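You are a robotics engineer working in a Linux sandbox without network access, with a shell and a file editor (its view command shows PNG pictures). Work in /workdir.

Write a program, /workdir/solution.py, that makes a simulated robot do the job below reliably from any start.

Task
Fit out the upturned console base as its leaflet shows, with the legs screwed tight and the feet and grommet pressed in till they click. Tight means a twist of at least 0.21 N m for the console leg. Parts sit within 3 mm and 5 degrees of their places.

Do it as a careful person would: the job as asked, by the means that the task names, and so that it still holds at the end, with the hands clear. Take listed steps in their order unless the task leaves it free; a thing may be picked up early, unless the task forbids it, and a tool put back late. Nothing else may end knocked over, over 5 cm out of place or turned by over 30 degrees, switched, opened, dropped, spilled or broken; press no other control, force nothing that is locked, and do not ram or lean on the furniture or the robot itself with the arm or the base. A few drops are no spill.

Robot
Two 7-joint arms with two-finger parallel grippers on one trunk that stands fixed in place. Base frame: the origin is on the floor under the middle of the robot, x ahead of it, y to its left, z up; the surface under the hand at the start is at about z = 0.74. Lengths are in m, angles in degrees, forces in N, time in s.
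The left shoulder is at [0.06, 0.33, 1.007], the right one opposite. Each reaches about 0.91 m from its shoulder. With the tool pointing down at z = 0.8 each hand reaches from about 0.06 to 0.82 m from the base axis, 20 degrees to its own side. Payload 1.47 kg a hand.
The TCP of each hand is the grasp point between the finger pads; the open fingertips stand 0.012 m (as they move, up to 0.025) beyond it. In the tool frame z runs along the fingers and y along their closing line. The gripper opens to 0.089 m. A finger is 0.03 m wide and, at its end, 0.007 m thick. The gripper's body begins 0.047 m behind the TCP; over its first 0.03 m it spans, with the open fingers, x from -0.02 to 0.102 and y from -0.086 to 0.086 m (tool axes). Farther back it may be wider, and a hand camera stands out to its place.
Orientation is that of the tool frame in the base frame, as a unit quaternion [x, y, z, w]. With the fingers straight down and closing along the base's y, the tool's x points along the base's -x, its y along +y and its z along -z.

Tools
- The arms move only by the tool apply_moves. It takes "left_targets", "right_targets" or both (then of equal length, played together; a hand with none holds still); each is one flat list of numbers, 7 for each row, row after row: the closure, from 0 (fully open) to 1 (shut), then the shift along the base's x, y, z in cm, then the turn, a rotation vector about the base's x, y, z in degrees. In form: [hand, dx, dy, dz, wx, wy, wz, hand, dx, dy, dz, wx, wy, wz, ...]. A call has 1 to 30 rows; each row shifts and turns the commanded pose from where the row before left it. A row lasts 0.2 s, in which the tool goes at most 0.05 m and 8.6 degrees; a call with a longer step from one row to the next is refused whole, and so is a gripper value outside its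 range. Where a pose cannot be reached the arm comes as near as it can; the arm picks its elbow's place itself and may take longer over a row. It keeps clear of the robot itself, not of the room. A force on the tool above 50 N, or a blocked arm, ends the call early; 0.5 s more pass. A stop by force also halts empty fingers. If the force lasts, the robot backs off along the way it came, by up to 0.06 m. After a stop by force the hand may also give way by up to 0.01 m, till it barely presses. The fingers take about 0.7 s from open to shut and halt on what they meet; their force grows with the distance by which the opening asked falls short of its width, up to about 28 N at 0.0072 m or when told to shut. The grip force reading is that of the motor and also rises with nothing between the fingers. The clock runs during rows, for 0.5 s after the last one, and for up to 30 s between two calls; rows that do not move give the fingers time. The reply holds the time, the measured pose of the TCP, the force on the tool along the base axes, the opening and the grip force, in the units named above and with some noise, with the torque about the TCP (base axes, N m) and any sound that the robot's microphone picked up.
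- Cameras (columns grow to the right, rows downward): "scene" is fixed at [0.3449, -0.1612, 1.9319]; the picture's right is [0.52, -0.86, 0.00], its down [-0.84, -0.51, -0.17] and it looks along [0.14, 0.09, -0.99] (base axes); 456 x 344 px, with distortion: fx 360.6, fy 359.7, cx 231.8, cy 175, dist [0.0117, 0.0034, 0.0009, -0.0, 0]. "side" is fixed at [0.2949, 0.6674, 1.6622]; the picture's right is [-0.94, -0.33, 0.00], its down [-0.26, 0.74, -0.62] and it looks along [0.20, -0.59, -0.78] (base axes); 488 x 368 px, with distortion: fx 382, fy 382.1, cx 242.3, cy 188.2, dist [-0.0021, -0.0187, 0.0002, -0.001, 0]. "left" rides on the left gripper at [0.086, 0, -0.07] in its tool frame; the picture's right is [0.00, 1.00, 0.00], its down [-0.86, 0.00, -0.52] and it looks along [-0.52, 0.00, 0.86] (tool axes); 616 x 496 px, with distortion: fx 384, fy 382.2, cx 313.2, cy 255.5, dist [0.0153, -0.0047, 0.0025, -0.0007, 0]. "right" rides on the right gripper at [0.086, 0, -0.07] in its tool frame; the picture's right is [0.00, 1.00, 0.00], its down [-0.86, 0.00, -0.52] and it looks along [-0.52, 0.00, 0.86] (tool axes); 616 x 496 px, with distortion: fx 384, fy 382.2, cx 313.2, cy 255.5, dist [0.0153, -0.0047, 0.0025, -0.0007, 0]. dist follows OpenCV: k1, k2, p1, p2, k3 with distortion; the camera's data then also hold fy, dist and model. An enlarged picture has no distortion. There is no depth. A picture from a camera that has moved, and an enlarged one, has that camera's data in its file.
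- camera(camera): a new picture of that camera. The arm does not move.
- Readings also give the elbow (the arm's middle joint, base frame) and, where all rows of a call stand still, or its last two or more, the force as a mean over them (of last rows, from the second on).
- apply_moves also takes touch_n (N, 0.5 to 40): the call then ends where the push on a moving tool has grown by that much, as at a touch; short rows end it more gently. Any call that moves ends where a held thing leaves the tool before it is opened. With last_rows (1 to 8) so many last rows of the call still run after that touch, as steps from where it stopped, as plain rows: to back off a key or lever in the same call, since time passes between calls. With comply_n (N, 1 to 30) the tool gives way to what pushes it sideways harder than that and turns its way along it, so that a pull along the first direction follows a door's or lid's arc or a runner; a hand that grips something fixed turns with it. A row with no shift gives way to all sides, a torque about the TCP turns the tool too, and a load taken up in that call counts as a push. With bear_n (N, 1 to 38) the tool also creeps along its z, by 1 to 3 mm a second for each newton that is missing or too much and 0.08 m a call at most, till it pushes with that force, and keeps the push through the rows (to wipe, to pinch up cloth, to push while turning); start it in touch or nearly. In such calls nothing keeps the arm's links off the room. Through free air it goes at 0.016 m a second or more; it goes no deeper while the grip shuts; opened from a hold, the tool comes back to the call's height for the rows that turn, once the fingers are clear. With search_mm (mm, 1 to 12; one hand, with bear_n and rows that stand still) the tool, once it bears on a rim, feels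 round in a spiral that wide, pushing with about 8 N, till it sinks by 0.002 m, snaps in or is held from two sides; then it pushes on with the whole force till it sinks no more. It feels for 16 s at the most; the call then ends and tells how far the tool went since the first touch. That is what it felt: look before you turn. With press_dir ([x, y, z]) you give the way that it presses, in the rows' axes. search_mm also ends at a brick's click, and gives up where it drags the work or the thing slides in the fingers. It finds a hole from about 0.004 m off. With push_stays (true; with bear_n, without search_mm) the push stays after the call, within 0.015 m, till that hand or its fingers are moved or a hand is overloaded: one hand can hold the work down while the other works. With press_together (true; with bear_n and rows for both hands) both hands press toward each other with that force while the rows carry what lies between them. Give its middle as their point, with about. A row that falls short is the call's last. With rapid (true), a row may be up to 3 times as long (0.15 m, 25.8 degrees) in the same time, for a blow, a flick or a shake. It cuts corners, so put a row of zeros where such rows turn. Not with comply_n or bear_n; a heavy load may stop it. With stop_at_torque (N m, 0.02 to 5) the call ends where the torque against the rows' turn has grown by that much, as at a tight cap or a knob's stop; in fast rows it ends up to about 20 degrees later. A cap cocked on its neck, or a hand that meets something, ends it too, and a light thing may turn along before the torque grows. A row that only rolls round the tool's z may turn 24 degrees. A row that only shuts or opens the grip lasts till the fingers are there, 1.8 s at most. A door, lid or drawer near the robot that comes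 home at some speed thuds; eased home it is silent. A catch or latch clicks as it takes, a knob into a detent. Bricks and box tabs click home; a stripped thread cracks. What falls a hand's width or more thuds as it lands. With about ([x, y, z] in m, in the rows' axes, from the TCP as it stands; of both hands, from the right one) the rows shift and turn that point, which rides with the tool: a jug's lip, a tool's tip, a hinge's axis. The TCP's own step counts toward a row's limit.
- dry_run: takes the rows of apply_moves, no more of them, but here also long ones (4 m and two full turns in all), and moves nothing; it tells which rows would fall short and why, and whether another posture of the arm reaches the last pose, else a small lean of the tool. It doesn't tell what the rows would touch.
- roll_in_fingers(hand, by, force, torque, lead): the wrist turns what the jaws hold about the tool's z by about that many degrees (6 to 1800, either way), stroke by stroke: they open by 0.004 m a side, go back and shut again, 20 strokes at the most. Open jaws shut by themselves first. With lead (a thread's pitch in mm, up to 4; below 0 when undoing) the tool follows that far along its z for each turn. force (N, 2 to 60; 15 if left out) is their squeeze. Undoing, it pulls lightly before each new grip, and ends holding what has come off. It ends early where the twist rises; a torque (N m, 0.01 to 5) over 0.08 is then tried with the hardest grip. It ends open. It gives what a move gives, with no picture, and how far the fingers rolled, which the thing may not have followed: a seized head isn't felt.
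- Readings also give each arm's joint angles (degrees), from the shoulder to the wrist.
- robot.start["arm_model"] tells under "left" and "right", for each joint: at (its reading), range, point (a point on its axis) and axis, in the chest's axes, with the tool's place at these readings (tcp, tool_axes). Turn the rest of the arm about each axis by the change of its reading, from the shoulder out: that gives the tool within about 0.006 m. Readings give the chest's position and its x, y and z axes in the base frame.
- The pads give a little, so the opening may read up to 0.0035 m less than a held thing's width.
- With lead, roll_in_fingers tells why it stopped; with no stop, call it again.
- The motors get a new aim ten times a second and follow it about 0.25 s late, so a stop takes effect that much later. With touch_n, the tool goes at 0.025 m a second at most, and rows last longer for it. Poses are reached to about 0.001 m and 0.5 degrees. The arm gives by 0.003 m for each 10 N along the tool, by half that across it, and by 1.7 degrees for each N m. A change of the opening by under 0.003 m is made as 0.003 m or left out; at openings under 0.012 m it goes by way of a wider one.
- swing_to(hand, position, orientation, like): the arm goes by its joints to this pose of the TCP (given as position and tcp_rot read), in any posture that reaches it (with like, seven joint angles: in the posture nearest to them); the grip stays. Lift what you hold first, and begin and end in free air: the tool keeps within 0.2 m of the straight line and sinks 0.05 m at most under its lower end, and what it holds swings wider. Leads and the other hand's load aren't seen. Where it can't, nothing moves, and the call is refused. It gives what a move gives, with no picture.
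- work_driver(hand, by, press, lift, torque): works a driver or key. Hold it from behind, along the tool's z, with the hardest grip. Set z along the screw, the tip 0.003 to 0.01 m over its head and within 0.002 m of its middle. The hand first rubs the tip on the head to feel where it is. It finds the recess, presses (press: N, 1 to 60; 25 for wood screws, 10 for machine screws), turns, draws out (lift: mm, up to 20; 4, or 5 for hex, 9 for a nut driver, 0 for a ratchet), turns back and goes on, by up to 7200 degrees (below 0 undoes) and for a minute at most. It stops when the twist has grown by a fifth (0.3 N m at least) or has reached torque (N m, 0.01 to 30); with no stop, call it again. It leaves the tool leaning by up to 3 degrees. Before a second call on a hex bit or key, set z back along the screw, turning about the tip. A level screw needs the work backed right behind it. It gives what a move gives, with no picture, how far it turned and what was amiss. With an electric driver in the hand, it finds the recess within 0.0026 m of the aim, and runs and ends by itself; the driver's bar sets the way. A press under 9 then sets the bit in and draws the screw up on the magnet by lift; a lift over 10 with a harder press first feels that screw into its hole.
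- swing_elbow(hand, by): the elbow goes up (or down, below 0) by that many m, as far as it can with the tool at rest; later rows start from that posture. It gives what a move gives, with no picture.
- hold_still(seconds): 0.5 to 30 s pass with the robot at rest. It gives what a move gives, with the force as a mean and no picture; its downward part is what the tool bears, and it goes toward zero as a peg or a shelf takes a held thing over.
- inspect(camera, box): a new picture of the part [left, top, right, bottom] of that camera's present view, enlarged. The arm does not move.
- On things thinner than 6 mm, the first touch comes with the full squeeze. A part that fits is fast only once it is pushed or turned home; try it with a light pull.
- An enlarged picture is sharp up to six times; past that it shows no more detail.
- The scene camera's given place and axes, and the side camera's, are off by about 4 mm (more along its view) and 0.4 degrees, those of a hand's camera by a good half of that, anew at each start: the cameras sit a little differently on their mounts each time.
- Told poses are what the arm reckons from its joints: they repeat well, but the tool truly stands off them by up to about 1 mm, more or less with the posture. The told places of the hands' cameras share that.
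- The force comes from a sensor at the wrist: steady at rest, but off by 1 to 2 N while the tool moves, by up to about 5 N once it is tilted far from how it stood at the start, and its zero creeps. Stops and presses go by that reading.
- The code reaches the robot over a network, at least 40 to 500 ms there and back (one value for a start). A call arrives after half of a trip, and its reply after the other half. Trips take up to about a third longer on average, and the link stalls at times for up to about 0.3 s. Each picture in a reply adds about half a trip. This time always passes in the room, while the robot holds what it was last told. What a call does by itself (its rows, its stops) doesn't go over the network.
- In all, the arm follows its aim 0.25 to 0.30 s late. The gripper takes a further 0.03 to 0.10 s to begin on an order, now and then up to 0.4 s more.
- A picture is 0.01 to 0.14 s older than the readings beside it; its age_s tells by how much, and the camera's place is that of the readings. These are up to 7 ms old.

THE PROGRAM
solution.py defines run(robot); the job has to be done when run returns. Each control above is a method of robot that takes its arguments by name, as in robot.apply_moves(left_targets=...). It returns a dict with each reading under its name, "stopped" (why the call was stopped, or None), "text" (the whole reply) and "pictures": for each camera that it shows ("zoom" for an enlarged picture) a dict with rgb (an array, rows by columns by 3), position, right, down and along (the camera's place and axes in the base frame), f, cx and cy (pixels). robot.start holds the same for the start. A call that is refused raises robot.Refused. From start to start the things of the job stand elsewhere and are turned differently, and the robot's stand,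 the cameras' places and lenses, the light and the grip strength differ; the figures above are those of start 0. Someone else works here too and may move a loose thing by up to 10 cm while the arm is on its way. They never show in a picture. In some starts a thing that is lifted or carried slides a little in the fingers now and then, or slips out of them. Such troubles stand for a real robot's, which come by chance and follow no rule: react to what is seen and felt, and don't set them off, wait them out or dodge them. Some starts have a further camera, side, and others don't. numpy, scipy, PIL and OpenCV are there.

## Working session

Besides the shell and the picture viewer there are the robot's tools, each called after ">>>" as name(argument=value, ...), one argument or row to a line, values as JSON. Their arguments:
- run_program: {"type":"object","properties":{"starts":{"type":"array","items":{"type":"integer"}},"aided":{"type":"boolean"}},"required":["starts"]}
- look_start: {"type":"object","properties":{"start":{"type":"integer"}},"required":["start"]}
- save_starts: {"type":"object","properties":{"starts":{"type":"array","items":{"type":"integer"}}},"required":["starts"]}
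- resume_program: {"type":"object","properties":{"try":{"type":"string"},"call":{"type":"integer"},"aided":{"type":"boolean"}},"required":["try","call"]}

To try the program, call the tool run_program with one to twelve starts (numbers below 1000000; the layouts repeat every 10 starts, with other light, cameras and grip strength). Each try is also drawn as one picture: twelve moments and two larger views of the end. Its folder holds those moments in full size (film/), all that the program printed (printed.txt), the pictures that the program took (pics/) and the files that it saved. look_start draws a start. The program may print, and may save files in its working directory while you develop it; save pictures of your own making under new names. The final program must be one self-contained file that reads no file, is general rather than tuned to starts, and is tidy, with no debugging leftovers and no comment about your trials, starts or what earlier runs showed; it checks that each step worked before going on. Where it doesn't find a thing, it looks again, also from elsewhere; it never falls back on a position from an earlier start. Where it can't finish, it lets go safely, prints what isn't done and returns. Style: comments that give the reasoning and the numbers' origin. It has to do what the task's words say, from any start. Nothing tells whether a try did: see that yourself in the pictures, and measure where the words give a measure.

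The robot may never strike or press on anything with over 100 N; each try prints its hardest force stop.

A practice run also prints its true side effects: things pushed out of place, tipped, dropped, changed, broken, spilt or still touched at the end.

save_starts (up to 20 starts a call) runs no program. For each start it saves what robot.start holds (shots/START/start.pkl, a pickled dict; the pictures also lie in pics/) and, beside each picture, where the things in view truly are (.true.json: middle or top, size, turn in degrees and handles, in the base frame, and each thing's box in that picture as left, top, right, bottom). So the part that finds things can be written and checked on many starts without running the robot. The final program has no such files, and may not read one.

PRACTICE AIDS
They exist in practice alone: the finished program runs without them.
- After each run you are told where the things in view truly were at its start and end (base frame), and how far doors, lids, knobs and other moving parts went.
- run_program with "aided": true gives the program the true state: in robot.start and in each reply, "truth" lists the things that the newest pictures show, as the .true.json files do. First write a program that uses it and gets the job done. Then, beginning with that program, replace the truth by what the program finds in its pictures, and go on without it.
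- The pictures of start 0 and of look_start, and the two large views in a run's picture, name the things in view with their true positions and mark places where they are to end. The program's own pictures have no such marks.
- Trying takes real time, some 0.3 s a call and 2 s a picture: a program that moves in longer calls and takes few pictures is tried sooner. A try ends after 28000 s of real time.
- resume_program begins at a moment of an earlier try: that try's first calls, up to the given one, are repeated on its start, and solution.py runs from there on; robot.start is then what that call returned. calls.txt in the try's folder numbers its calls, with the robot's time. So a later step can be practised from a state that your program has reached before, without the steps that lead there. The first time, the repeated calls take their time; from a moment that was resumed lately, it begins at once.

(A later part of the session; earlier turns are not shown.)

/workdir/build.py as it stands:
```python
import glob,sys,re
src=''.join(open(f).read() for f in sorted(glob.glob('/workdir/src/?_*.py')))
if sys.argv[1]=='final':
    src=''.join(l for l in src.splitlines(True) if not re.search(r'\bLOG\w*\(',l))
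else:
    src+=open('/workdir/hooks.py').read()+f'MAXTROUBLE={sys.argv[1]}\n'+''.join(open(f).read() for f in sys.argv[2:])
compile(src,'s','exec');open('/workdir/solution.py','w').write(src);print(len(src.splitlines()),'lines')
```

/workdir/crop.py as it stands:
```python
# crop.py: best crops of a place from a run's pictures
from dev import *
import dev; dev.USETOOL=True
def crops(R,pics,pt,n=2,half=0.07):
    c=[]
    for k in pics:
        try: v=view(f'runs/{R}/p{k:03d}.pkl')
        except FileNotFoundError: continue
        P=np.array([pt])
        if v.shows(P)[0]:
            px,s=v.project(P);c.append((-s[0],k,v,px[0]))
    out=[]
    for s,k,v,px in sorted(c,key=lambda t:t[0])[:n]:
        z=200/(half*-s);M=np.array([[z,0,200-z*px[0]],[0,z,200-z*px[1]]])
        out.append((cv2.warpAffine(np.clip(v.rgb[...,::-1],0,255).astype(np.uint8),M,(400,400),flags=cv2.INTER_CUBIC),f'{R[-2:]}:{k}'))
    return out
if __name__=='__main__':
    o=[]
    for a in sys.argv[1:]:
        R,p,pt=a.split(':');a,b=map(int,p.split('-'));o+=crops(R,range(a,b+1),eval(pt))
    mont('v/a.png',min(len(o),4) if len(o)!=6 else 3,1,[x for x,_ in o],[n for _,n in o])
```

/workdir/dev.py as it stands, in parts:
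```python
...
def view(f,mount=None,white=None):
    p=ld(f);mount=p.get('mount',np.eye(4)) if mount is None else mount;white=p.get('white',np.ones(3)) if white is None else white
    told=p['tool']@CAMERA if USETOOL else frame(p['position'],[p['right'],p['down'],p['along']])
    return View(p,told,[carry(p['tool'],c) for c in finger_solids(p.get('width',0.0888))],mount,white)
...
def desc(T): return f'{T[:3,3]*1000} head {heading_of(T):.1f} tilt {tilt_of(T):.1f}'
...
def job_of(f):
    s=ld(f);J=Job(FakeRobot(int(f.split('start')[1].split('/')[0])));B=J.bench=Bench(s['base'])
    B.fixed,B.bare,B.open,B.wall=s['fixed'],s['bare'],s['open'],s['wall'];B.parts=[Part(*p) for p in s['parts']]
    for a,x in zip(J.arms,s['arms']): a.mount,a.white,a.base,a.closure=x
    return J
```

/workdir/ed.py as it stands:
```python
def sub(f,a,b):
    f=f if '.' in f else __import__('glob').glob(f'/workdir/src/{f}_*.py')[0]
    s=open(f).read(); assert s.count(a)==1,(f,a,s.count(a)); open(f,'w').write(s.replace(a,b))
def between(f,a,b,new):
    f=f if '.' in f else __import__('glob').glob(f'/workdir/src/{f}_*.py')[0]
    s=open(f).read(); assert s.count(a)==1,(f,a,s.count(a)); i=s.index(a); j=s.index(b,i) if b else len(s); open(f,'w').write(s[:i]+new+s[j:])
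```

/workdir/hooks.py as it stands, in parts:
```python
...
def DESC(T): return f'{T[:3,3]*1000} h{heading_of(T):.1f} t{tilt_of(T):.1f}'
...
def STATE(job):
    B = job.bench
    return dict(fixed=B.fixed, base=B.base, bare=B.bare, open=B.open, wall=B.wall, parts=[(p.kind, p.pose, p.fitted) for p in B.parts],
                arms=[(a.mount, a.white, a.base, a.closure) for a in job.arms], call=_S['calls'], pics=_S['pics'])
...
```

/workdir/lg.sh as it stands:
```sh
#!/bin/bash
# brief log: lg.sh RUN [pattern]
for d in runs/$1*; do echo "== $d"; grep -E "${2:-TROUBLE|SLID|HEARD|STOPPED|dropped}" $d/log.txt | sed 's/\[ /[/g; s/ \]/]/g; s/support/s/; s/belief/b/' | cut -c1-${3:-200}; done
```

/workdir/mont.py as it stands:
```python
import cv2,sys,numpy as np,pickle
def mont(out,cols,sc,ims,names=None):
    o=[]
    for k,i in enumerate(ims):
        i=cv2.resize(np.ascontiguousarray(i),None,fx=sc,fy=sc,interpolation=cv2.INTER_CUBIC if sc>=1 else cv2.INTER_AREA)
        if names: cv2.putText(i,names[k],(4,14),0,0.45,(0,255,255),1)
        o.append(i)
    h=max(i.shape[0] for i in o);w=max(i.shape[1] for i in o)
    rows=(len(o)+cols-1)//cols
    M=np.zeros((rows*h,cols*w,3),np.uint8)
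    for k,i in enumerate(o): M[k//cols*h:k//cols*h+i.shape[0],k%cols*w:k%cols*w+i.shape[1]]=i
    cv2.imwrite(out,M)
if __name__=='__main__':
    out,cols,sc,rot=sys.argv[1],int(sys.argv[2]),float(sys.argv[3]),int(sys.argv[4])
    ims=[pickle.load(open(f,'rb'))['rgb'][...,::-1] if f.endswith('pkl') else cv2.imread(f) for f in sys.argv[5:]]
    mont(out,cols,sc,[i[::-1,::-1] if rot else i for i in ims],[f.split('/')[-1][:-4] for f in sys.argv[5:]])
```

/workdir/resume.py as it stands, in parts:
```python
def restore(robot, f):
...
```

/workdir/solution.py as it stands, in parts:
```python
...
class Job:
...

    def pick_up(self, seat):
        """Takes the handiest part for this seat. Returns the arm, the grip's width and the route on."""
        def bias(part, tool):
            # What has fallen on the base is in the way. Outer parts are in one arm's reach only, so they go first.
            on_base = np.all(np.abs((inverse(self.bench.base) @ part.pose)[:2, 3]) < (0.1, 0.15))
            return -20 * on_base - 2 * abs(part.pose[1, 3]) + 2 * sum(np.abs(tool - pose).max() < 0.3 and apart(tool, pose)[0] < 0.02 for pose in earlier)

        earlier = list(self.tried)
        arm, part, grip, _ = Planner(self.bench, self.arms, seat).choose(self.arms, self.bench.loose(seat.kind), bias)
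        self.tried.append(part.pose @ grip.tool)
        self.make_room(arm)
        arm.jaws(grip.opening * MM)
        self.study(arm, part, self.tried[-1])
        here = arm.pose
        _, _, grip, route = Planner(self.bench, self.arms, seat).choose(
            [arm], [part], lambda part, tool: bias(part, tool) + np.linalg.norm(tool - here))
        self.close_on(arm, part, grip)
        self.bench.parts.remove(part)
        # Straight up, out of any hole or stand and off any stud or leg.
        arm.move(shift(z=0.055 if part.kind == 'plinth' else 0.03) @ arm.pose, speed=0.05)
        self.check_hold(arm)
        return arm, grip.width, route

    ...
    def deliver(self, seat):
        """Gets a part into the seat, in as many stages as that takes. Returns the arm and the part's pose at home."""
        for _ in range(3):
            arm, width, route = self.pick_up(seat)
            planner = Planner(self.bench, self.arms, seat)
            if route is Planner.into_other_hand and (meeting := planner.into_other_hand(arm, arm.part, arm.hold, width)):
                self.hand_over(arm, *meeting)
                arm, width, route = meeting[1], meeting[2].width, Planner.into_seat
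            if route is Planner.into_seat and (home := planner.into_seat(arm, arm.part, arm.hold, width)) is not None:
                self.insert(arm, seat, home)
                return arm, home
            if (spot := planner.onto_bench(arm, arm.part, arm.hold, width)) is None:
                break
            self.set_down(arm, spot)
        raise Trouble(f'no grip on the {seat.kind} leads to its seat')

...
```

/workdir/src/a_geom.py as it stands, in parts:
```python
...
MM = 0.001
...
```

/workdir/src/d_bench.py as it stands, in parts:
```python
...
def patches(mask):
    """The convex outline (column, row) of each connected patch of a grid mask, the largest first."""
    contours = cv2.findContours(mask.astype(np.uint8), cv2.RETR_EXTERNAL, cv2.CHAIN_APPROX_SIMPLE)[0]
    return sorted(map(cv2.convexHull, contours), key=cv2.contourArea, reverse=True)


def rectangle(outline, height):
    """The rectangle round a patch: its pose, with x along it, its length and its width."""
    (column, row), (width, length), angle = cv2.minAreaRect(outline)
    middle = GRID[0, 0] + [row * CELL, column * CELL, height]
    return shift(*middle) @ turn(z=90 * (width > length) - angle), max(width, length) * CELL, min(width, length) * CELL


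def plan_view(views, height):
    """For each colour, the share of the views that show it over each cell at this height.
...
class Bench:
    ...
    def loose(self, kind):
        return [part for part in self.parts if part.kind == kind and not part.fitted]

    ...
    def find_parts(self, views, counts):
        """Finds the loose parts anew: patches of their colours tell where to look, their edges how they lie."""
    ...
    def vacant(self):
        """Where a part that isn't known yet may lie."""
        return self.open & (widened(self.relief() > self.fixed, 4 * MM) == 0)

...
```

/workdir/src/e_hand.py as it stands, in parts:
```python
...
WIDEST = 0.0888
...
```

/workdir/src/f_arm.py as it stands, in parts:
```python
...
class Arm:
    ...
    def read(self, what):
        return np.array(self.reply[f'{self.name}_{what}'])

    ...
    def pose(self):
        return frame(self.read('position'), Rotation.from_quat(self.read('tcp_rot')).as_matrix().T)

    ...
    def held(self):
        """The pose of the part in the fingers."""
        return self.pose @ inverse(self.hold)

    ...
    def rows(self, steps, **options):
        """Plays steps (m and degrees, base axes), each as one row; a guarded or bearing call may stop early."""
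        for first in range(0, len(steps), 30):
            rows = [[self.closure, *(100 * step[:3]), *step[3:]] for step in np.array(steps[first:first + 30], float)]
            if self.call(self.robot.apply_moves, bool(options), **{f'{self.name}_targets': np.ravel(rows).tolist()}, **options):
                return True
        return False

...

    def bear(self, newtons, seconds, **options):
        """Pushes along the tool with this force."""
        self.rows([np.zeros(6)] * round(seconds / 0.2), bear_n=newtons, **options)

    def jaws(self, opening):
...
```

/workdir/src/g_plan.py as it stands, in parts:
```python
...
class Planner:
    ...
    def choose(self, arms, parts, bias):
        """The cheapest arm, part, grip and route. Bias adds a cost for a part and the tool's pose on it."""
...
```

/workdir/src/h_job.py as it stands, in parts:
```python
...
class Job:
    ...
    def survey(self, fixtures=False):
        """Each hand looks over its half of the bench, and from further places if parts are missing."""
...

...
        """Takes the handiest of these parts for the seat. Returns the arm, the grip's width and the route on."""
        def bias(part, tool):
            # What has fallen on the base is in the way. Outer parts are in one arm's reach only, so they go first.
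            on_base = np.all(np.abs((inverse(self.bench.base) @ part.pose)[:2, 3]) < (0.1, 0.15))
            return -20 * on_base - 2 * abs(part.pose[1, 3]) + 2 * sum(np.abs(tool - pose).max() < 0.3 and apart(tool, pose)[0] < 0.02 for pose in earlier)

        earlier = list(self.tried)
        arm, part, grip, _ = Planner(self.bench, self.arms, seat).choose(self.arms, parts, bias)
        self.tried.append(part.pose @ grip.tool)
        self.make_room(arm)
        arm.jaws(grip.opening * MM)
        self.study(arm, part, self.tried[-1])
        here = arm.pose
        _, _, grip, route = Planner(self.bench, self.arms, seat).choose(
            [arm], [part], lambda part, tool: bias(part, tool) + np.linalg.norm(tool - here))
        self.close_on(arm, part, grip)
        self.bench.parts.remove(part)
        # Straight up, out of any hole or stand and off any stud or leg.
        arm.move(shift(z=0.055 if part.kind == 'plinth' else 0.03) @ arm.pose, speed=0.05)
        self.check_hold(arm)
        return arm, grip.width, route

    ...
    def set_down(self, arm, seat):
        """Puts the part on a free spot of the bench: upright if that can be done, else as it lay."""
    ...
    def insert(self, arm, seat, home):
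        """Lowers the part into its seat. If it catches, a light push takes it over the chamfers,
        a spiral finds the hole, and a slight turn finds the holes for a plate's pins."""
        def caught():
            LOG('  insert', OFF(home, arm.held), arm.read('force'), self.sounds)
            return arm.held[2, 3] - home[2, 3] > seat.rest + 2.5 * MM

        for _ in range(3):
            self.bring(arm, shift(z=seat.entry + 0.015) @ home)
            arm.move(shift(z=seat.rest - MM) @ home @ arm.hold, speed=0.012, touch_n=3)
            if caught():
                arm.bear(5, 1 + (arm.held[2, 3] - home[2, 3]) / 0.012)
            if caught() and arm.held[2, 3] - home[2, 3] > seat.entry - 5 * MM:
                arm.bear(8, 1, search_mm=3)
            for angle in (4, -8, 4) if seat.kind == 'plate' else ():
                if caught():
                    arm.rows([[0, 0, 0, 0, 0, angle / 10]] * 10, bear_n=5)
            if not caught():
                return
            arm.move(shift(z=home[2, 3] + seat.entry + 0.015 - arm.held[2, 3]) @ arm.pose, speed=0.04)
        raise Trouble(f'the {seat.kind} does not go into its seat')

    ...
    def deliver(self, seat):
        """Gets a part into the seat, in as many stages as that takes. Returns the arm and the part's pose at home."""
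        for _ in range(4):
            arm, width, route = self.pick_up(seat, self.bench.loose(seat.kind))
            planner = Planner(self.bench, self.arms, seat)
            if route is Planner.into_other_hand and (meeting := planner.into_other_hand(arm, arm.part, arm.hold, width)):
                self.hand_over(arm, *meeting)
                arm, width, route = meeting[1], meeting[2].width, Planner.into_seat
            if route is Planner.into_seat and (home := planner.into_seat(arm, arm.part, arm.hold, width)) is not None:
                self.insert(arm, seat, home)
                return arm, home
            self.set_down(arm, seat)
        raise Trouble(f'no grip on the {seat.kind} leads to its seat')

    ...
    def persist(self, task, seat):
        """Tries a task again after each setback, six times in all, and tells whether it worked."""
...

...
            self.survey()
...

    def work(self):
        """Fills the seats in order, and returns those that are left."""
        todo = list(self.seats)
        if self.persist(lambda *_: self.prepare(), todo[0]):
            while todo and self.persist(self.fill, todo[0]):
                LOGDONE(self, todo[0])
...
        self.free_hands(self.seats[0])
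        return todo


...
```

```bash
cd /workdir && python - <<'E'
from ed import *
sub('h','''    def pick_up(self, seat):
        """Takes the handiest part for this seat.''','''    def pick_up(self, seat, parts):
        """Takes the handiest of these parts for the seat.''')
sub('h','.choose(self.arms, self.bench.loose(seat.kind), bias)','.choose(self.arms, parts, bias)')
sub('h','self.pick_up(seat)\n','self.pick_up(seat, self.bench.loose(seat.kind))\n')
sub('h','''    def work(self):''','''    def fetch_feet(self, seat, attempt):
        """Once the far plinth stands, no hand gets at a foot close behind it, midway between the arms."""
        if attempt > 0:
            self.survey()
        for foot in self.bench.loose('foot'):
            if 0.1 < foot.pose[0, 3] - self.bench.base[0, 3] < 0.17 and abs(foot.pose[1, 3]) < 0.12:
                self.set_down(self.pick_up(seat, [foot])[0], seat)

    def work(self):''')
sub('h','''                todo.pop(0)
''','''                if todo.pop(0).kind == 'leg' and todo[0].kind == 'plinth':
                    self.persist(self.fetch_feet, todo[-1])
''')
E
./lg.sh 016_start48 . 170 | awk '$1+0>=255 && $1+0<=300'; sed -n 198,208p runs/016_start48/mycalls.txt | cut -c1-330; ./lg.sh 016_start48 'plinth' 170;  ./lg.sh 016_start49 . 170 | awk '$1+0>=1680 && $1+0<=1920' | grep -v found
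```

```text
256s c194 p31 insert [-0.5 0.4 1.9][-0.1 0.2 0.2] [0.2 -0.6 0.6] []
259s c195 p31 press 14 -0.2 [-5.8 3.8 13.8] []
270s c201 p31 press 22 -0.7 [-9.4 6.1 21.5] []
273s c202 p31 press 30 -0.9 [-13.9 8.8 30.3] []
274s c203 p31 STOPPED stopped in row 4 (left hand): the force on the tool passed its limit at 50 N (the readings are from after the stop); the commanded pose is now the m
274s c203 p31 press 38 -1.3 [-1.5 0.8 2.3] ['heard: snap']
278s c207 p32 seat [-0.9 -0.6 0.2][0.1 0. 0.] s 0.95 err [-0. -0.9 0.2] dt 0
278s c207 p32 DONE grommet
278s c207 p32 choose far right plate right [394. -150.8 751.3] h16.7 t0.0 into_seat cost -0.2 w28/48 bite3 pitch0 lean0 slope0 h32 1
290s c216 p33 study [392.7 -151.3 749.7] h16.9 t0.6 s 0.88 b 0.92 err [-0.3 -0.3 -1.3] dt 1
292s c219 p34 study [392.7 -151.2 750.2] h16.9 t0.6 s 0.87 b 0.91 err [-0.3 -0.2 -0.8] dt 1
292s c219 p34 choose far right plate right [392.7 -151.2 750.2] h16.9 t0.0 into_seat cost -0.2 w28/48 bite3 pitch0 lean0 slope0 h32 1
298s c222 p34 grip 27.3 [0.2 0.2 0.1][0.2 0.3 -0.1] [0.3 0.1 0.4]
300s c225 p35 hold [-0.5 0. 0.3][0. 0. 0.1] s 0.82 err [-0.5 -0.8 -0.] dt 0
234 315.7 right {'right_targets': 1} [ 629.3 -115.4  801.2] h105.0 t179.8 w 38.9 F [ 0.3 -0.2 -0.2] [ 19.  37.   2.  93.  -2.  50. -83.] ['stops so far: 1, the hardest at 50 N']
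235 317.2 right {'right_targets': 4} [ 629.4 -115.6  845.5] h105.0 t179.8 w 38.9 F [ 0.4  0.6 -0.4] [ 19.  34.   2.  91.  -2.  55. -83.] ['stops so far: 1, the hardest at 50 N']
236 318.4 right {'seconds': 0.5} [ 629.4 -115.5  845.6] h104.8 t179.8 w 38.9 F [0.5 0.6 0. ] [ 19.  34.   2.  91.  -2.  55. -83.] ['stops so far: 1, the hardest at 50 N']
238 320.1 right {'right_targets': 1} [ 629.4 -115.5  845.6] h104.8 t179.8 w 48.1 F [0.3 0.5 0. ] [ 19.  34.   2.  91.  -2.  55. -83.] ['stops so far: 1, the hardest at 50 N']
239 323.5 right swing [319.8 132.3 868. ] h57.6 t179.7 w 48.1 F [ 0.5 -0.1  0. ] [ 58.  18.   3. 111.  -2.  51.   4.] ['stops so far: 1, the hardest at 50 N']
240 324.7 right {'seconds': 0.5} [319.7 132.4 868. ] h57.6 t179.7 w 48.1 F [ 0.6 -0.1  0. ] [ 58.  18.   3. 111.  -2.  51.   4.] ['stops so far: 1, the hardest at 50 N']
241 325.6 right {'right_targets': 1} [319.  133.2 867. ] h57.1 t179.5 w 48.1 F [0.1 0.  0. ] [ 57.  18.   4. 111.  -1.  51.   4.] ['stops so far: 1, the hardest at 50 N']
242 326.8 right {'seconds': 0.5} [319.  133.2 867.1] h57.1 t179.5 w 48.1 F [0.3 0.  0.1] [ 57.  18.   4. 111.  -1.  51.   4.] ['stops so far: 1, the hardest at 50 N']
244 328.3 right {'right_targets': 2} [318.6 132.  822.9] h57.6 t179.7 w 48.1 F [ 0.5 -0.2  0.3] [ 58.  22.   4. 114.  -2.  44.   5.] ['stops so far: 1, the hardest at 50 N']
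245 329.5 right {'seconds': 0.5} [318.6 131.9 823.2] h57.6 t179.5 w 48.1 F [ 0.3 -0.1  0.2] [ 58.  22.   4. 114.  -2.  44.   5.] ['stops so far: 1, the hardest at 50 N']
247 330.8 right {'right_targets': 1} [319.1 132.8 823. ] h57.1 t179.8 w 48.1 F [ 0.2 -0.1  0.1] [ 58.  22.   4. 113.  -2.  45.   5.] ['stops so far: 1, the hardest at 50 N']
== runs/016_start48
180s c142 p23 found plinth 0.74 [681. -434.6 771.1] h-173.5 t0.0
180s c142 p23 found plinth 0.72 [717.6 420.2 770.5] h-163.9 t0.0
811s c528 p85 found plinth 0.78 [681.2 -434.4 770.9] h-173.6 t0.0
887s c592 p97 found plinth 0.74 [681.7 -434.5 770.] h-173.8 t0.0
1423s c735 p118 choose far plinth right [681.7 -434.5 770.] h-173.8 t0.0 into_seat cost -1.9 w12/32 bite14 pitch0 lean0 slope0 h6 1
1432s c744 p120 choose far plinth right [682.4 -433.8 771.2] h-173.8 t0.0 into_seat cost -1.9 w12/32 bite14 pitch0 lean0 slope0 h6 1
1465s c763 p123 DONE far plinth
1465s c763 p123 TROUBLE no plinth is to be seen < persist fill deliver pick_up choose
1550s c838 p136 found plinth 0.72 [717.5 420.8 770.4] h-163.8 t0.0
1550s c838 p136 choose near plinth left [717.5 420.8 770.4] h-163.8 t0.0 into_seat cost -1.7 w12/32 bite14 pitch0 lean0 slope0 h16 1
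1565s c850 p138 choose near plinth left [718.2 420.8 770.9] h-163.7 t0.0 into_seat cost -1.6 w12/32 bite14 pitch0 lean0 slope0 h16 1
1607s c875 p142 DONE near plinth
1682s c883 p141 hold [0.4 0.1 0.2][-0. -0. 0.] s 0.82 err [-0.6 -0.2 0.6] dt -1
1690s c885 p141 insert [0.2 0.8 1.1][0.1 0.3 -0.1] [0. 0.4 -0.1] []
1694s c889 p142 seat [0.5 0.4 -0.4][-0.7 0.1 0.1] s 0.67 err [-0.1 0.1 -0.4] dt 1
1694s c889 p142 DONE far plinth
1694s c889 p142 choose near plinth left [620. 442.2 775.] h-180.0 t0.0 into_seat cost -2.1 w12/32 bite14 pitch0 lean0 slope0 h0 1
1706s c898 p143 study [619.8 442.1 774.9] h180.0 t0.8 s 0.85 b 0.63 err [-0.2 0.1 -0.5] dt 1
1709s c901 p144 study [619.9 442. 774.7] h180.0 t0.8 s 0.84 b 0.68 err [-0.1 0. -0.6] dt 1
1709s c901 p144 choose near plinth left [619.9 442. 774.7] h180.0 t0.0 into_seat cost -2.0 w12/32 bite14 pitch0 lean0 slope0 h-0 1
1714s c904 p144 grip 12.1 [-0.1 0. -0.3][-0. -0. 0.1] [0.7 1.5 0.8]
1718s c907 p145 hold [-0.1 0.1 0.4][0. -0. -0.1] s 0.88 err [0.3 -1. -0.6] dt 0
1728s c914 p146 hold [0.2 -0. 0.3][0. -0. -0.2] s 0.84 err [0.9 0.5 -0.7] dt 0
1736s c916 p146 insert [0.3 0.8 4.2][-0.3 -0.9 0.] [0.9 2.2 0.4] []
1738s c917 p146 insert [0.4 1. 2.5][-0.3 -0.8 -0.1] [0.2 3. 4.2] []
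1742s c921 p147 hold [0.3 0.1 1.1][0. -0. -0.3] s 0.81 err [1.2 0.1 1.7] dt -1
1748s c923 p147 insert [0.2 0.6 39.8][0. -0.3 -0.1] [1.2 2. 0.3] []
1753s c924 p147 insert [0.3 0.4 38.2][0.2 -0.8 0.] [-0.8 3.7 4.5] []
1756s c928 p148 hold [0.2 -0. 0.7][0. -0. 0.1] s 0.84 err [0.3 0.1 1.] dt -1
1761s c930 p148 insert [0.5 0.6 39.][0.2 -0.3 0.] [0.4 1.6 0.3] []
1766s c931 p148 insert [0.5 0.4 37.1][0.4 -0.7 0.1] [-1.3 3.3 4.4] []
1768s c932 p148 TROUBLE the plinth does not go into its seat < persist fill deliver insert
1779s c939 p149 hold [-0.1 -0.1 0.4][0. -0. 0.2] s 0.85 err [-0.3 -1. 0.1] dt 0
1784s c941 p149 set down [-0.7 -0.1 -0.2][0. -0.1 -0.2] True
1801s c952 p150 seat [-0.1 0.2 -0.2][0.2 -0.4 0.] s 0.24 err [-113.5 0. -0.2] dt 0
1874s c1017 p162 choose near plinth left [342.5 100.4 771.5] h149.4 t0.0 into_seat cost -1.5 w12/32 bite14 pitch0 lean0 slope0 h-31 1
1887s c1026 p163 study [341.6 100.2 771.2] h149.4 t0.8 s 0.86 b 0.59 err [0.3 -0.1 -0.2] dt 1
1890s c1029 p164 study [341.6 100.3 771.1] h149.4 t0.8 s 0.86 b 0.76 err [0.3 -0.1 -0.3] dt 1
1890s c1029 p164 choose near plinth left [341.6 100.3 771.1] h149.4 t0.0 into_seat cost -1.5 w12/32 bite14 pitch0 lean0 slope0 h-31 1
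1896s c1032 p164 grip 12.1 [0.1 0.1 0.2][-0.1 0. -0.] [0.9 1.5 0.7]
1899s c1035 p165 hold [-0.3 0.1 0.8][0. -0. -0.3] s 0.87 err [-0.7 -0.4 -0.2] dt 0
1908s c1042 p166 hold [0.5 0.2 0.7][0. -0. 0.2] s 0.84 err [0.3 -0.2 -0.2] dt 0
1916s c1044 p166 insert [-0. 0.1 -0.3][-0.1 0.1 -0.2] [0.6 1.7 1.] []
1920s c1048 p167 seat [-0.1 -0.4 -0.5][-0.5 -0.1 -0.3] s 0.66 err [-0.1 -0.1 -0.8] dt 0
1920s c1048 p167 DONE near plinth
1920s c1048 p167 choose far right foot right [335.2 -183.4 751.6] h170.9 t0.0 into_seat cost -1.3 w42/62 bite12 pitch0 lean0 slope0 h21 2
```

```bash
cd /workdir && cat runs/01[46]*/log.txt | grep -E "press.*snap" | awk '{print $5}' | sort | uniq -c; cat runs/016*/log.txt | grep -E "press (22|30|38)" | cut -d' ' -f4- | head -40; cat resume.py; cat x.py; grep -n "^91[4-9] \|^92[0-4] " runs/016_start49/mycalls.txt | cut -c1-200;  grep -n "^19[3-9] \|^20[0-4] " runs/016_start48/mycalls.txt | cut -c1-200
```

```text
      4 14
     14 22
     15 30
      4 38
press 22 -1.4 [-8.7 -2. 21.6] ['heard: snap']
press 22 -0.3 [-9.8 -1.7 21.8] []
press 30 -1.4 [-16.1 -3.8 30.2] ['heard: snap']
press 22 -0.4 [-7.2 -3.3 22.4] []
press 30 -1.4 [-12.1 -5.8 30.1] ['heard: snap']
press 22 -0.2 [-8.5 -4.8 20.9] []
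press 30 -1.2 [-13.4 -7.8 30.6] ['heard: snap']
press 22 -1.2 [-10.8 8.7 22.3] ['heard: snap']
press 22 -1.4 [-10.7 7.1 22.4] ['heard: snap']
press 22 -0.2 [-9.9 -4.6 23.1] []
press 30 -0.3 [-12.8 -5.9 29.1] []
press 38 -1.4 [-17.8 -7.8 37.7] ['heard: snap']
press 22 -0.5 [-7.6 8.2 21.9] []
press 30 -1.2 [-11.2 11.5 30. ] ['heard: snap']
press 22 -0.3 [-8.5 4.9 22.7] []
press 30 -0.4 [-12.1 6.8 29.6] []
press 38 -0.4 [-16.4 8.9 37.9] []
press 22 -0.5 [-6.4 3.9 21. ] []
press 30 -1.5 [-12.3 6.3 29.6] ['heard: snap']
press 22 -1.6 [-8.2 -1.8 21.3] ['heard: snap']
press 22 -0.7 [-8.3 -1.5 21.7] []
press 30 -1.8 [-12.7 -3.6 30.4] ['heard: snap']
press 22 -1.2 [-7.8 -3.4 23. ] ['heard: snap']
press 22 -1.3 [-3.5 2.4 21.8] ['heard: snap']
press 22 -1.3 [-10.2 -6. 23.6] ['heard: snap']
press 22 -1.3 [-10.8 -4.1 21.5] ['heard: snap']
press 22 -0.4 [-6.4 6.8 21.7] []
press 30 -1.1 [-9.5 9.8 29. ] ['heard: snap']
press 22 -1.4 [-11.3 5.2 22.4] ['heard: snap']
press 22 -0.3 [-7.8 4.6 21.9] []
press 30 -1.5 [-11.7 6.9 30. ] ['heard: snap']
press 22 -0.7 [-9.4 6.1 21.5] []
press 30 -0.9 [-13.9 8.8 30.3] []
press 38 -1.3 [-1.5 0.8 2.3] ['heard: snap']
press 22 -0.4 [-10.9 -4.5 21.9] []
press 30 -1.2 [-16.3 -6.1 30.2] ['heard: snap']
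press 22 -0.3 [-9.8 -4.8 23. ] []
press 30 -0.4 [-12.9 -6.5 29.8] []
press 38 -1.2 [-17.5 -8.5 38.5] ['heard: snap']
press 22 -0.4 [-8.7 3.9 21.2] []

def restore(robot, f):
    import gzip
    s = _pickle.load(gzip.open(f, 'rb')); start = _pickle.load(open(f"/workdir/shots/{int(f.split('start')[1].split('/')[0]) % 10}/start.pkl", 'rb'))
    robot.start = dict(start, **{k: v for k, v in robot.hold_still(seconds=0.5).items() if k != 'pictures'})
    J = Job(robot); B = J.bench = Bench(s['base'])
    B.fixed, B.bare, B.open, B.wall = s['fixed'], s['bare'], s['open'], s['wall']; B.parts = [Part(*p) for p in s['parts']]
    for a, x in zip(J.arms, s['arms']): a.mount, a.white, a.base, a.closure = x
    _S['calls'], _S['pics'] = s['call'] + 1, s['pics']
    return J
def run(robot):
    J = restore(robot, '/workdir/runs/014_start30/state596.gz'); arm = J.arms[1]
    p = _pickle.load(open('/workdir/runs/014_start30/p096.pkl', 'rb')); arm.part, arm.hold = Part('leg', None), p['hold']
    J.check_hold(arm)
    pose, o, g = Planner(J.bench, J.arms, J.seats[8]).into_other_hand(arm, arm.part, arm.hold, 32)
    T = pose @ arm.hold; q = arm.postures(T, J.bench)[0][0]; print(DESC(T), q, J.arms[0].read('position'))
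    q0 = arm.read('joint angles')
    off, tw = step_between(arm.pose, T); print(robot.dry_run(right_targets=[1, *off * 100, *tw])['text'][:400])
    for s in (1, 0.9, 0.75, 0.5, 0.25, 0.5, 0.75, 0.9, 1):
        qq = q0 + s * (q - q0)
        try: arm.swing_to(arm.chain(qq[None])[0][0], qq); print(s, 'ok', arm.read('joint angles'))
        except robot.Refused as e: print(s, e)
769:915 1729.2 left {'left_targets': 1} [502.3   9.9 898. ] h89.8 t179.8 w 12.1 F [ 0.7  1.5 -1.2] [ 36.  18.   0. 105.  -0.  57. 126.] ['stops so far: 1']
770:916 1735.6 left {'left_targets': 28, 'touch_n': 3} [503.   10.1 836. ] h89.7 t179.2 w 12.1 F [0.9 2.2 0.4] [ 35.  23.   0. 109.   1.  48. 125.] ['stops so far: 1', "stopped in row 28 (left hand): 
771:917 1737.8 left {'left_targets': 7, 'bear_n': 5} [503.3  10.  834.4] h89.5 t179.2 w 12.1 F [0.2 3.  4.2] [ 35.  24.   0. 109.   1.  48. 124.] ['stops so far: 1']
772:918 1740.2 left {'left_targets': 8} [501.7  10.  895.2] h89.5 t179.6 w 12.1 F [ 0.8  1.5 -1.4] [ 36.  18.   0. 105.   0.  56. 125.] ['stops so far: 1']
773:919 1741.2 left {'left_targets': 1} [502.8   9.5 898.2] h89.5 t179.6 w 12.1 F [ 0.9  1.4 -1.3] [ 36.  18.  -0. 105.  -0.  57. 126.] ['stops so far: 1']
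774:920 1742.5 left {'seconds': 0.5} [502.9   9.7 898.2] h89.5 t179.6 w 12.1 F [ 1.   1.3 -1.2] [ 36.  18.  -0. 105.  -0.  57. 126.] ['stops so far: 1']
775:922 1743.9 left {'left_targets': 1} [501.7  10.  900. ] h89.5 t179.7 w 12.1 F [ 0.7  1.5 -1.2] [ 36.  18.   0. 105.   0.  57. 125.] ['stops so far: 1']
776:923 1747.5 left {'left_targets': 29, 'touch_n': 3} [502.7   9.7 873.1] h89.3 t179.8 w 12.1 F [1.2 2.  0.3] [ 36.  20.   0. 107.   0.  53. 125.] ['stops so far: 1', "stopped in row 14 (left hand): 
777:924 1752.6 left {'left_targets': 22, 'bear_n': 5} [502.3   9.9 871.2] h89.4 t179.4 w 12.1 F [-0.8  3.7  4.5] [ 36.  20.   0. 108.   1.  52. 125.] ['stops so far: 1']
162:193 253.0 left {'left_targets': 1} [585.1 -20.6 823.7] h-30.3 t179.8 w 43.7 F [-0.2 -0.4 -0.2] [32. 40.  2. 84. -2. 56.  5.] 
163:194 256.4 left {'left_targets': 12, 'touch_n': 3} [583.8 -20.5 797.6] h-30.1 t179.7 w 43.7 F [ 0.2 -0.6  0.6] [33. 42.  1. 85. -0. 53.  4.] ["stopped in row 12 (left hand): the force on the tool c
164:195 259.3 left {'left_targets': 10, 'bear_n': 14} [584.9 -21.1 797.4] h-30.1 t179.6 w 43.7 F [-5.8  3.8 13.8] [33. 42.  1. 85. -0. 52.  4.] 
165:196 260.8 left {'left_targets': 1} [585.2 -21.6 797.7] h-30.1 t179.7 w 55.6 F [-0.2 -0.4  0. ] [33. 42.  1. 85. -1. 53.  4.] 
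166:197 262.3 left {'left_targets': 4} [583.3 -20.2 832.2] h-30.1 t179.7 w 55.6 F [-0.2 -0.3 -0.2] [33. 39.  1. 84. -1. 57.  4.] 
167:198 263.7 left {'left_targets': 1} [583.5 -20.3 832.5] h-30.1 t179.7 w 25.6 F [-0.2 -0.2  0. ] [33. 39.  1. 84. -1. 57.  4.] 
168:199 264.8 left {'left_targets': 1} [584.7 -21.2 818.9] h-30.1 t179.7 w 25.6 F [-0.2 -0.2 -0.2] [33. 40.  1. 84. -1. 56.  4.] 
169:200 267.2 left {'left_targets': 8, 'touch_n': 3} [585.1 -21.7 805.7] h-30.1 t179.8 w 25.6 F [ 0.  -0.1  0.9] [33. 42.  1. 84. -1. 54.  4.] ["stopped in row 8 (left hand): the force on the tool cha
170:201 270.0 left {'left_targets': 10, 'bear_n': 22} [585.5 -22.  805. ] h-30.1 t179.9 w 26.5 F [-9.4  6.1 21.5] [33. 42.  1. 84. -1. 54.  4.] 
171:202 272.7 left {'left_targets': 10, 'bear_n': 30} [585.7 -22.5 804.8] h-30.1 t179.9 w 26.9 F [-13.9   8.8  30.3] [33. 42.  1. 84. -1. 54.  4.] 
172:203 274.1 left {'left_targets': 10, 'bear_n': 38} [586.  -22.1 804.4] h-30.1 t179.6 w 26.9 F [-1.5  0.8  2.3] [33. 42.  1. 84. -1. 54.  4.] ['heard: snap', 'stops so far: 1, the hardest at 50 N', 
173:204 275.3 left {'left_targets': 2} [585.3 -21.1 848.2] h-30.1 t179.7 w 26.5 F [ 0.  -0.1 -0.3] [33. 38.  1. 83. -1. 58.  4.] ['stops so far: 1, the hardest at 50 N']
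```

```bash
cd /workdir && cat > x.py <<'E'
def run(robot):
    J = restore(robot, '/workdir/runs/016_start48/state207.gz'); arm = J.arms[0]
    arm.closure = 1 - 0.026 / WIDEST
    for f in (14, 22, 26, 30, 34, 38):
        try: arm.bear(f, 2, comply_n=2)
        except robot.Refused as e: print(e); break
        print(f, DESC(arm.pose), arm.read('force'), arm.read('ft_torque'), J.sounds, arm.reply['stopped'])
E
python build.py 4 resume.py x.py; sed -n 199,202p runs/016_start48/calls.txt | cut -c1-100
```

```text
1555 lines
199 264.8 s apply_moves
200 267.2 s apply_moves
201 270.0 s apply_moves
202 272.7 s apply_moves
```

>>> resume_program(
  try="016_start48",
  call=200,
  aided=true,
)

```text
start 48: the program ran to its end; ended at 285 s after 7 calls; force stops 0; side effects: pl grommet is still touched; picture: runs/017_start48/film.png
truly, at the start (base frame, m): leg plate middle [0.32, 0.134, 0.751], turned 73.0 degrees; leg plate middle [0.752, -0.038, 0.751], turned 65.0 degrees; leg plate middle [0.747, 0.183, 0.751], turned -178.0 degrees; leg plate middle [0.393, -0.151, 0.751], turned -163.0 degrees; plinth board middle [0.725, 0.397, 0.771], turned -164.0 degrees; plinth board middle [0.686, -0.46, 0.771], turned -173.0 degrees; console leg middle [0.64, 0.252, 0.768], turned 93.0 degrees; glide foot middle [0.394, -0.002, 0.751], turned -58.0 degrees; console leg middle [0.513, -0.33, 0.768], turned 120.0 degrees; glide foot middle [0.424, -0.485, 0.751], turned -108.0 degrees; console leg middle [0.534, 0.262, 0.768], turned 129.0 degrees; glide foot middle [0.819, 0.245, 0.751], turned -177.0 degrees; console leg middle [0.562, -0.278, 0.768], turned 171.0 degrees; glide foot middle [0.338, -0.277, 0.751], turned -25.0 degrees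; cable grommet middle [0.796, -0.356, 0.751], turned 57.0 degrees; console base middle [0.585, -0.02, 0.773], turned -90.0 degrees
truly, at the end (base frame, m): leg plate middle [0.32, 0.134, 0.751], turned 73.0 degrees; leg plate middle [0.752, -0.038, 0.751], turned 65.0 degrees; leg plate middle [0.747, 0.183, 0.751], turned -178.0 degrees; leg plate middle [0.393, -0.151, 0.751], turned -163.0 degrees; plinth board middle [0.725, 0.397, 0.771], turned -164.0 degrees; plinth board middle [0.686, -0.46, 0.771], turned -173.0 degrees; console leg middle [0.64, 0.252, 0.768], turned 93.0 degrees; glide foot middle [0.394, -0.002, 0.751], turned -58.0 degrees; console leg middle [0.513, -0.33, 0.768], turned 120.0 degrees; glide foot middle [0.424, -0.485, 0.751], turned -108.0 degrees; console leg middle [0.534, 0.262, 0.768], turned 129.0 degrees; glide foot middle [0.819, 0.245, 0.751], turned -177.0 degrees; console leg middle [0.562, -0.278, 0.768], turned 171.0 degrees; glide foot middle [0.338, -0.277, 0.751], turned -25.0 degrees; cable grommet middle [0.585, -0.02, 0.768], turned 157.0 degrees; console base middle [0.585, -0.02, 0.773], turned -90.0 degrees
14 [585.2 -21.5 805.4] h-30.1 t179.7 [-1.4  0.8 14.8] [0.1 0.1 0. ] [] None
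22 [585.1 -21.8 805.2] h-30.1 t179.7 [-0.9  0.5 21.4] [0.1 0.  0. ] [] None
26 [584.9 -21.6 805.1] h-30.1 t179.5 [ 0.3 -0.3 24.1] [0.1 0.  0. ] [] None
30 [584.7 -21.6 804. ] h-30.1 t179.8 [-0.8 -0.2 29.9] [ 0.2  0.  -0. ] ['heard: snap'] None
34 [583.9 -23.4 803.7] h-30.4 t179.8 [-0.8 -1.5 33.6] [-0.   0.1  0.1] ['heard: snap'] None
38 [583.9 -23.  803.7] h-30.4 t179.7 [-0.2 -1.3 38.5] [-0.   0.1  0. ] ['heard: snap'] None
```

```bash
cd /workdir && cat > x.py <<'E'
def run(robot):
    J = restore(robot, '/workdir/runs/016_start49/state932.gz'); arm = J.arms[0]
    arm.closure = 1
    for f,s in ((5,1),(5,1),(5,1),(5,1),(5,2),(5,2),(8,2)):
        arm.bear(f, s, comply_n=2)
        print(f, DESC(arm.pose), arm.read('force'), arm.read('ft_torque')*100, J.sounds, arm.reply['stopped'])
E
python build.py 4 resume.py x.py; grep " 1747.5 " runs/016_start49/calls.txt
```

```text
1554 lines
923 1747.5 s apply_moves
```

>>> resume_program(
  try="016_start49",
  call=923,
  aided=true,
)

```text
start 49: the program ran to its end; ended at 1766 s after 8 calls; force stops 0; side effects: pl plinth l is still touched; picture: runs/018_start49/film.png
truly, at the start (base frame, m): leg plate middle [0.338, 0.053, 0.751], turned -32.0 degrees; leg plate middle [0.366, -0.367, 0.751], turned -54.0 degrees; leg plate middle [0.74, 0.102, 0.751], turned 70.0 degrees; leg plate middle [0.755, -0.19, 0.751], turned 10.0 degrees; plinth board middle [0.62, 0.416, 0.775], turned 180.0 degrees; plinth board middle [0.62, -0.456, 0.775], turned 0.0 degrees; console leg middle [0.744, -0.009, 0.756], turned -51.0 degrees; glide foot middle [0.761, 0.266, 0.751], turned 0.0 degrees; console leg middle [0.574, -0.268, 0.768], turned -49.0 degrees; glide foot middle [0.335, -0.184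, 0.751], turned 42.0 degrees; console leg middle [0.577, 0.275, 0.768], turned 36.0 degrees; glide foot middle [0.387, 0.186, 0.751], turned -50.0 degrees; console leg middle [0.413, -0.196, 0.756], turned -76.0 degrees; glide foot middle [0.385, -0.037, 0.751], turned -67.0 degrees; cable grommet middle [0.814, -0.299, 0.751], turned 11.0 degrees; console base middle [0.585, -0.02, 0.773], turned -90.0 degrees
truly, at the end (base frame, m): leg plate middle [0.54, -0.115, 0.773], turned -90.0 degrees; leg plate middle [0.63, -0.115, 0.773], turned -90.0 degrees; leg plate middle [0.54, 0.075, 0.773], turned -90.0 degrees; leg plate middle [0.629, 0.075, 0.773], turned 90.0 degrees; plinth board middle [0.528, -0.02, 0.801], turned -90.0 degrees; plinth board middle [0.642, -0.02, 0.838], turned 90.0 degrees; console leg middle [0.54, 0.075, 0.814], turned 156.0 degrees; glide foot middle [0.761, 0.266, 0.751], turned 0.0 degrees; console leg middle [0.54, -0.115, 0.814], turned -53.0 degrees; glide foot middle [0.335, -0.184, 0.751], turned 42.0 degrees; console leg middle [0.63, -0.115, 0.814], turned 18.0 degrees; glide foot middle [0.387, 0.186, 0.751], turned -50.0 degrees; console leg middle [0.63, 0.075, 0.814], turned -56.0 degrees; glide foot middle [0.385, -0.037, 0.751], turned -67.0 degrees; cable grommet middle [0.585, -0.02, 0.768], turned -158.0 degrees; console base middle [0.585, -0.02, 0.773], turned -90.0 degrees
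5 [502.3   9.8 863.7] h89.5 t179.8 [ 2.7  1.7 -0.2] [-26.  -1.  29.] [] None
5 [502.6   9.7 856.7] h89.4 t179.6 [ 2.1  1.9 -0.5] [-20.   8.  24.] [] None
5 [502.6   9.4 848.8] h89.4 t179.6 [0.8 2.1 0. ] [-17.   7.  28.] [] None
5 [502.7  10.  843.3] h89.4 t179.7 [ 2.3  1.7 -0.4] [-24.  10.  22.] [] None
5 [502.5   9.8 832.3] h89.4 t179.6 [0.5 3.2 4.3] [-23.  17.  30.] [] None
5 [502.1   9.6 832.3] h89.6 t179.8 [0.6 2.5 4.4] [-34.  13.  25.] [] None
8 [502.3   9.6 832.3] h89.5 t179.8 [0.2 2.8 6.3] [-19.  12.  18.] [] None
```

```bash
cd /workdir && ./lg.sh 016_start48 'found|dropped' 120 | awk '$1+0==887'; cat > f1.py <<'E'
# replay a survey: f1.py STATE first last
import dev
from dev import *
dev.USETOOL=True
f=sys.argv[1];J=job_of(f);R=f.rsplit('/',1)[0]
views=[view(f'{R}/p{k:03d}.pkl') for k in range(int(sys.argv[2]),int(sys.argv[3])+1)]
B=J.bench
if __name__=='__main__':
    t0=time.time();B.find_parts(views,J.counts);print(time.time()-t0)
E
ls runs/016_start48/*.gz | tr '\n' ' '; ./lg.sh 016_start48 . 120 | awk '$1+0>=720 && $1+0<=812'
```

```text
887s c592 p97 found plinth 0.74 [681.7 -434.5 770.] h-173.8 t0.0
887s c592 p97 found leg 0.68 [533.6 260.9 768.7] h-140.9 t90.0
887s c592 p97 found leg 0.65 [638.9 251.3 768.7] h-87.1 t90.0
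887s c592 p97 found leg 0.53 [411.1 -160.8 770.] h-49.9 t0.0
887s c592 p97 found foot 0.8 [423.6 -484.2 753.1] h-7.3 t0.0
887s c592 p97 found foot 0.75 [338. -276.8 752.8] h130.4 t0.0
887s c592 p97 found foot 0.78 [393.8 -3.2 750.7] h151.2 t5.5
887s c592 p97 found foot 0.77 [818.6 243.5 750.] h-55.3 t0.0
runs/016_start48/state1017.gz runs/016_start48/state1084.gz runs/016_start48/state207.gz runs/016_start48/state237.gz runs/016_start48/state265.gz runs/016_start48/state295.gz runs/016_start48/state350.gz runs/016_start48/state411.gz runs/016_start48/state451.gz runs/016_start48/state623.gz runs/016_start48/state682.gz runs/016_start48/state735.gz runs/016_start48/state763.gz runs/016_start48/state875.gz runs/016_start48/state913.gz runs/016_start48/state950.gz 724s c450 p71 grip 31.5 [0.2 0.1 -0.2][0.1 0.2 0.1] [-0.2 0.3 0.2]
725s c451 p71 STOPPED stopped in row 3 (right hand): the held thing left the tool; the commanded pose is now the measure
725s c451 p71 TROUBLE the leg slipped out of the right hand < persist fill deliver pick_up move rows call
740s c461 p72 seat [-0.7 -0.3 -0.1][-0.1 -0. -0.] s 0.27 err [-89.1 -0.3 -0.] dt 0
742s c463 p73 seat [-0.3 -1.1 -0.2][0.1 -0.1 -0.] s 0.21 err [-88.8 0.5 4.8] dt 0
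811s c528 p85 found plinth 0.78 [681.2 -434.4 770.9] h-173.6 t0.0
811s c528 p85 found leg 0.68 [533.5 260.6 769.] h-140.9 t90.0
811s c528 p85 found leg 0.65 [638.9 251.3 768.7] h-87.1 t90.0
811s c528 p85 found leg 0.54 [409.9 -160. 769.7] h80.3 t0.0
811s c528 p85 found foot 0.77 [423.1 -483.7 752.] h-101.3 t0.0
811s c528 p85 found foot 0.77 [338.1 -275.8 753.] h-29.6 t0.0
811s c528 p85 found foot 0.76 [395.2 -2.9 753.] h-117.7 t0.0
811s c528 p85 found foot 0.77 [818.8 243.7 750.] h-38.4 t0.0
```

```bash
cd /workdir && python - <<'E'
from ed import *
sub('f','''    def bear(self, newtons, seconds, **options):
        """Pushes along the tool with this force."""
        self.rows([np.zeros(6)] * round(seconds / 0.2), bear_n=newtons, **options)
''','''    def bear(self, newtons, seconds):
        """Pushes along the tool with this force. It gives way sideways, or the bending arm would jam the part."""
        self.rows([np.zeros(6)] * round(seconds / 0.2), bear_n=newtons, comply_n=2)
''')
sub('h','arm.bear(5, 1 + (arm.held[2, 3] - home[2, 3]) / 0.012)','arm.bear(6, 1.5 + (arm.held[2, 3] - home[2, 3]) / 0.012)')
sub('h','arm.bear(8, 1, search_mm=3)','arm.rows([np.zeros(6)] * 5, bear_n=8, search_mm=3)')
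E
cat > t8.py <<'E'
import sys;sys.argv=['','runs/016_start48/state451.gz',74,85]
from f1 import *
B.parts=[p for p in B.parts if p.fitted];ims=[]
for h in (64,12):
    plan=plan_view(views,B.level+h*MM)
    m=B.vacant()&(plan['red']>0.55)
    print([(desc(p),round(l,3),round(w,3)) for p,l,w in [rectangle(o,0) for o in patches(m)[:4]]])
    ims.append(np.uint8(np.dstack([B.vacant()*0.3,m*0.6,plan['red']])*255)[470:120:-1,700:120:-1].copy())
from crop import crops
o=crops('016_start48',range(74,86),(0.72,0.41,0.78),2,0.16)
cv2.imwrite('v/a.png',np.vstack([np.hstack(ims),cv2.resize(np.hstack([x for x,_ in o]),(1160,580))]))
E
python t8.py
```

```text
[('[ 680.66 -430.      0.  ] head 6.4 tilt 0.0', 0.269, 0.027), ('[663.85 409.16   0.  ] head 16.7 tilt 0.0', 0.161, 0.023), ('[600.51 -42.94   0.  ] head 37.9 tilt 0.0', 0.023, 0.005), ('[597.8   3.4   0. ] head -29.7 tilt 0.0', 0.016, 0.003)]
[('[ 678.69 -440.04    0.  ] head 9.4 tilt 0.0', 0.286, 0.039), ('[669.41 424.97   0.  ] head 18.0 tilt 0.0', 0.178, 0.026), ('[ 605.77 -489.15    0.  ] head 78.7 tilt 0.0', 0.01, 0.002), ('[ 582.88 -503.47    0.  ] head -14.0 tilt 0.0', 0.01, 0.001)]
```

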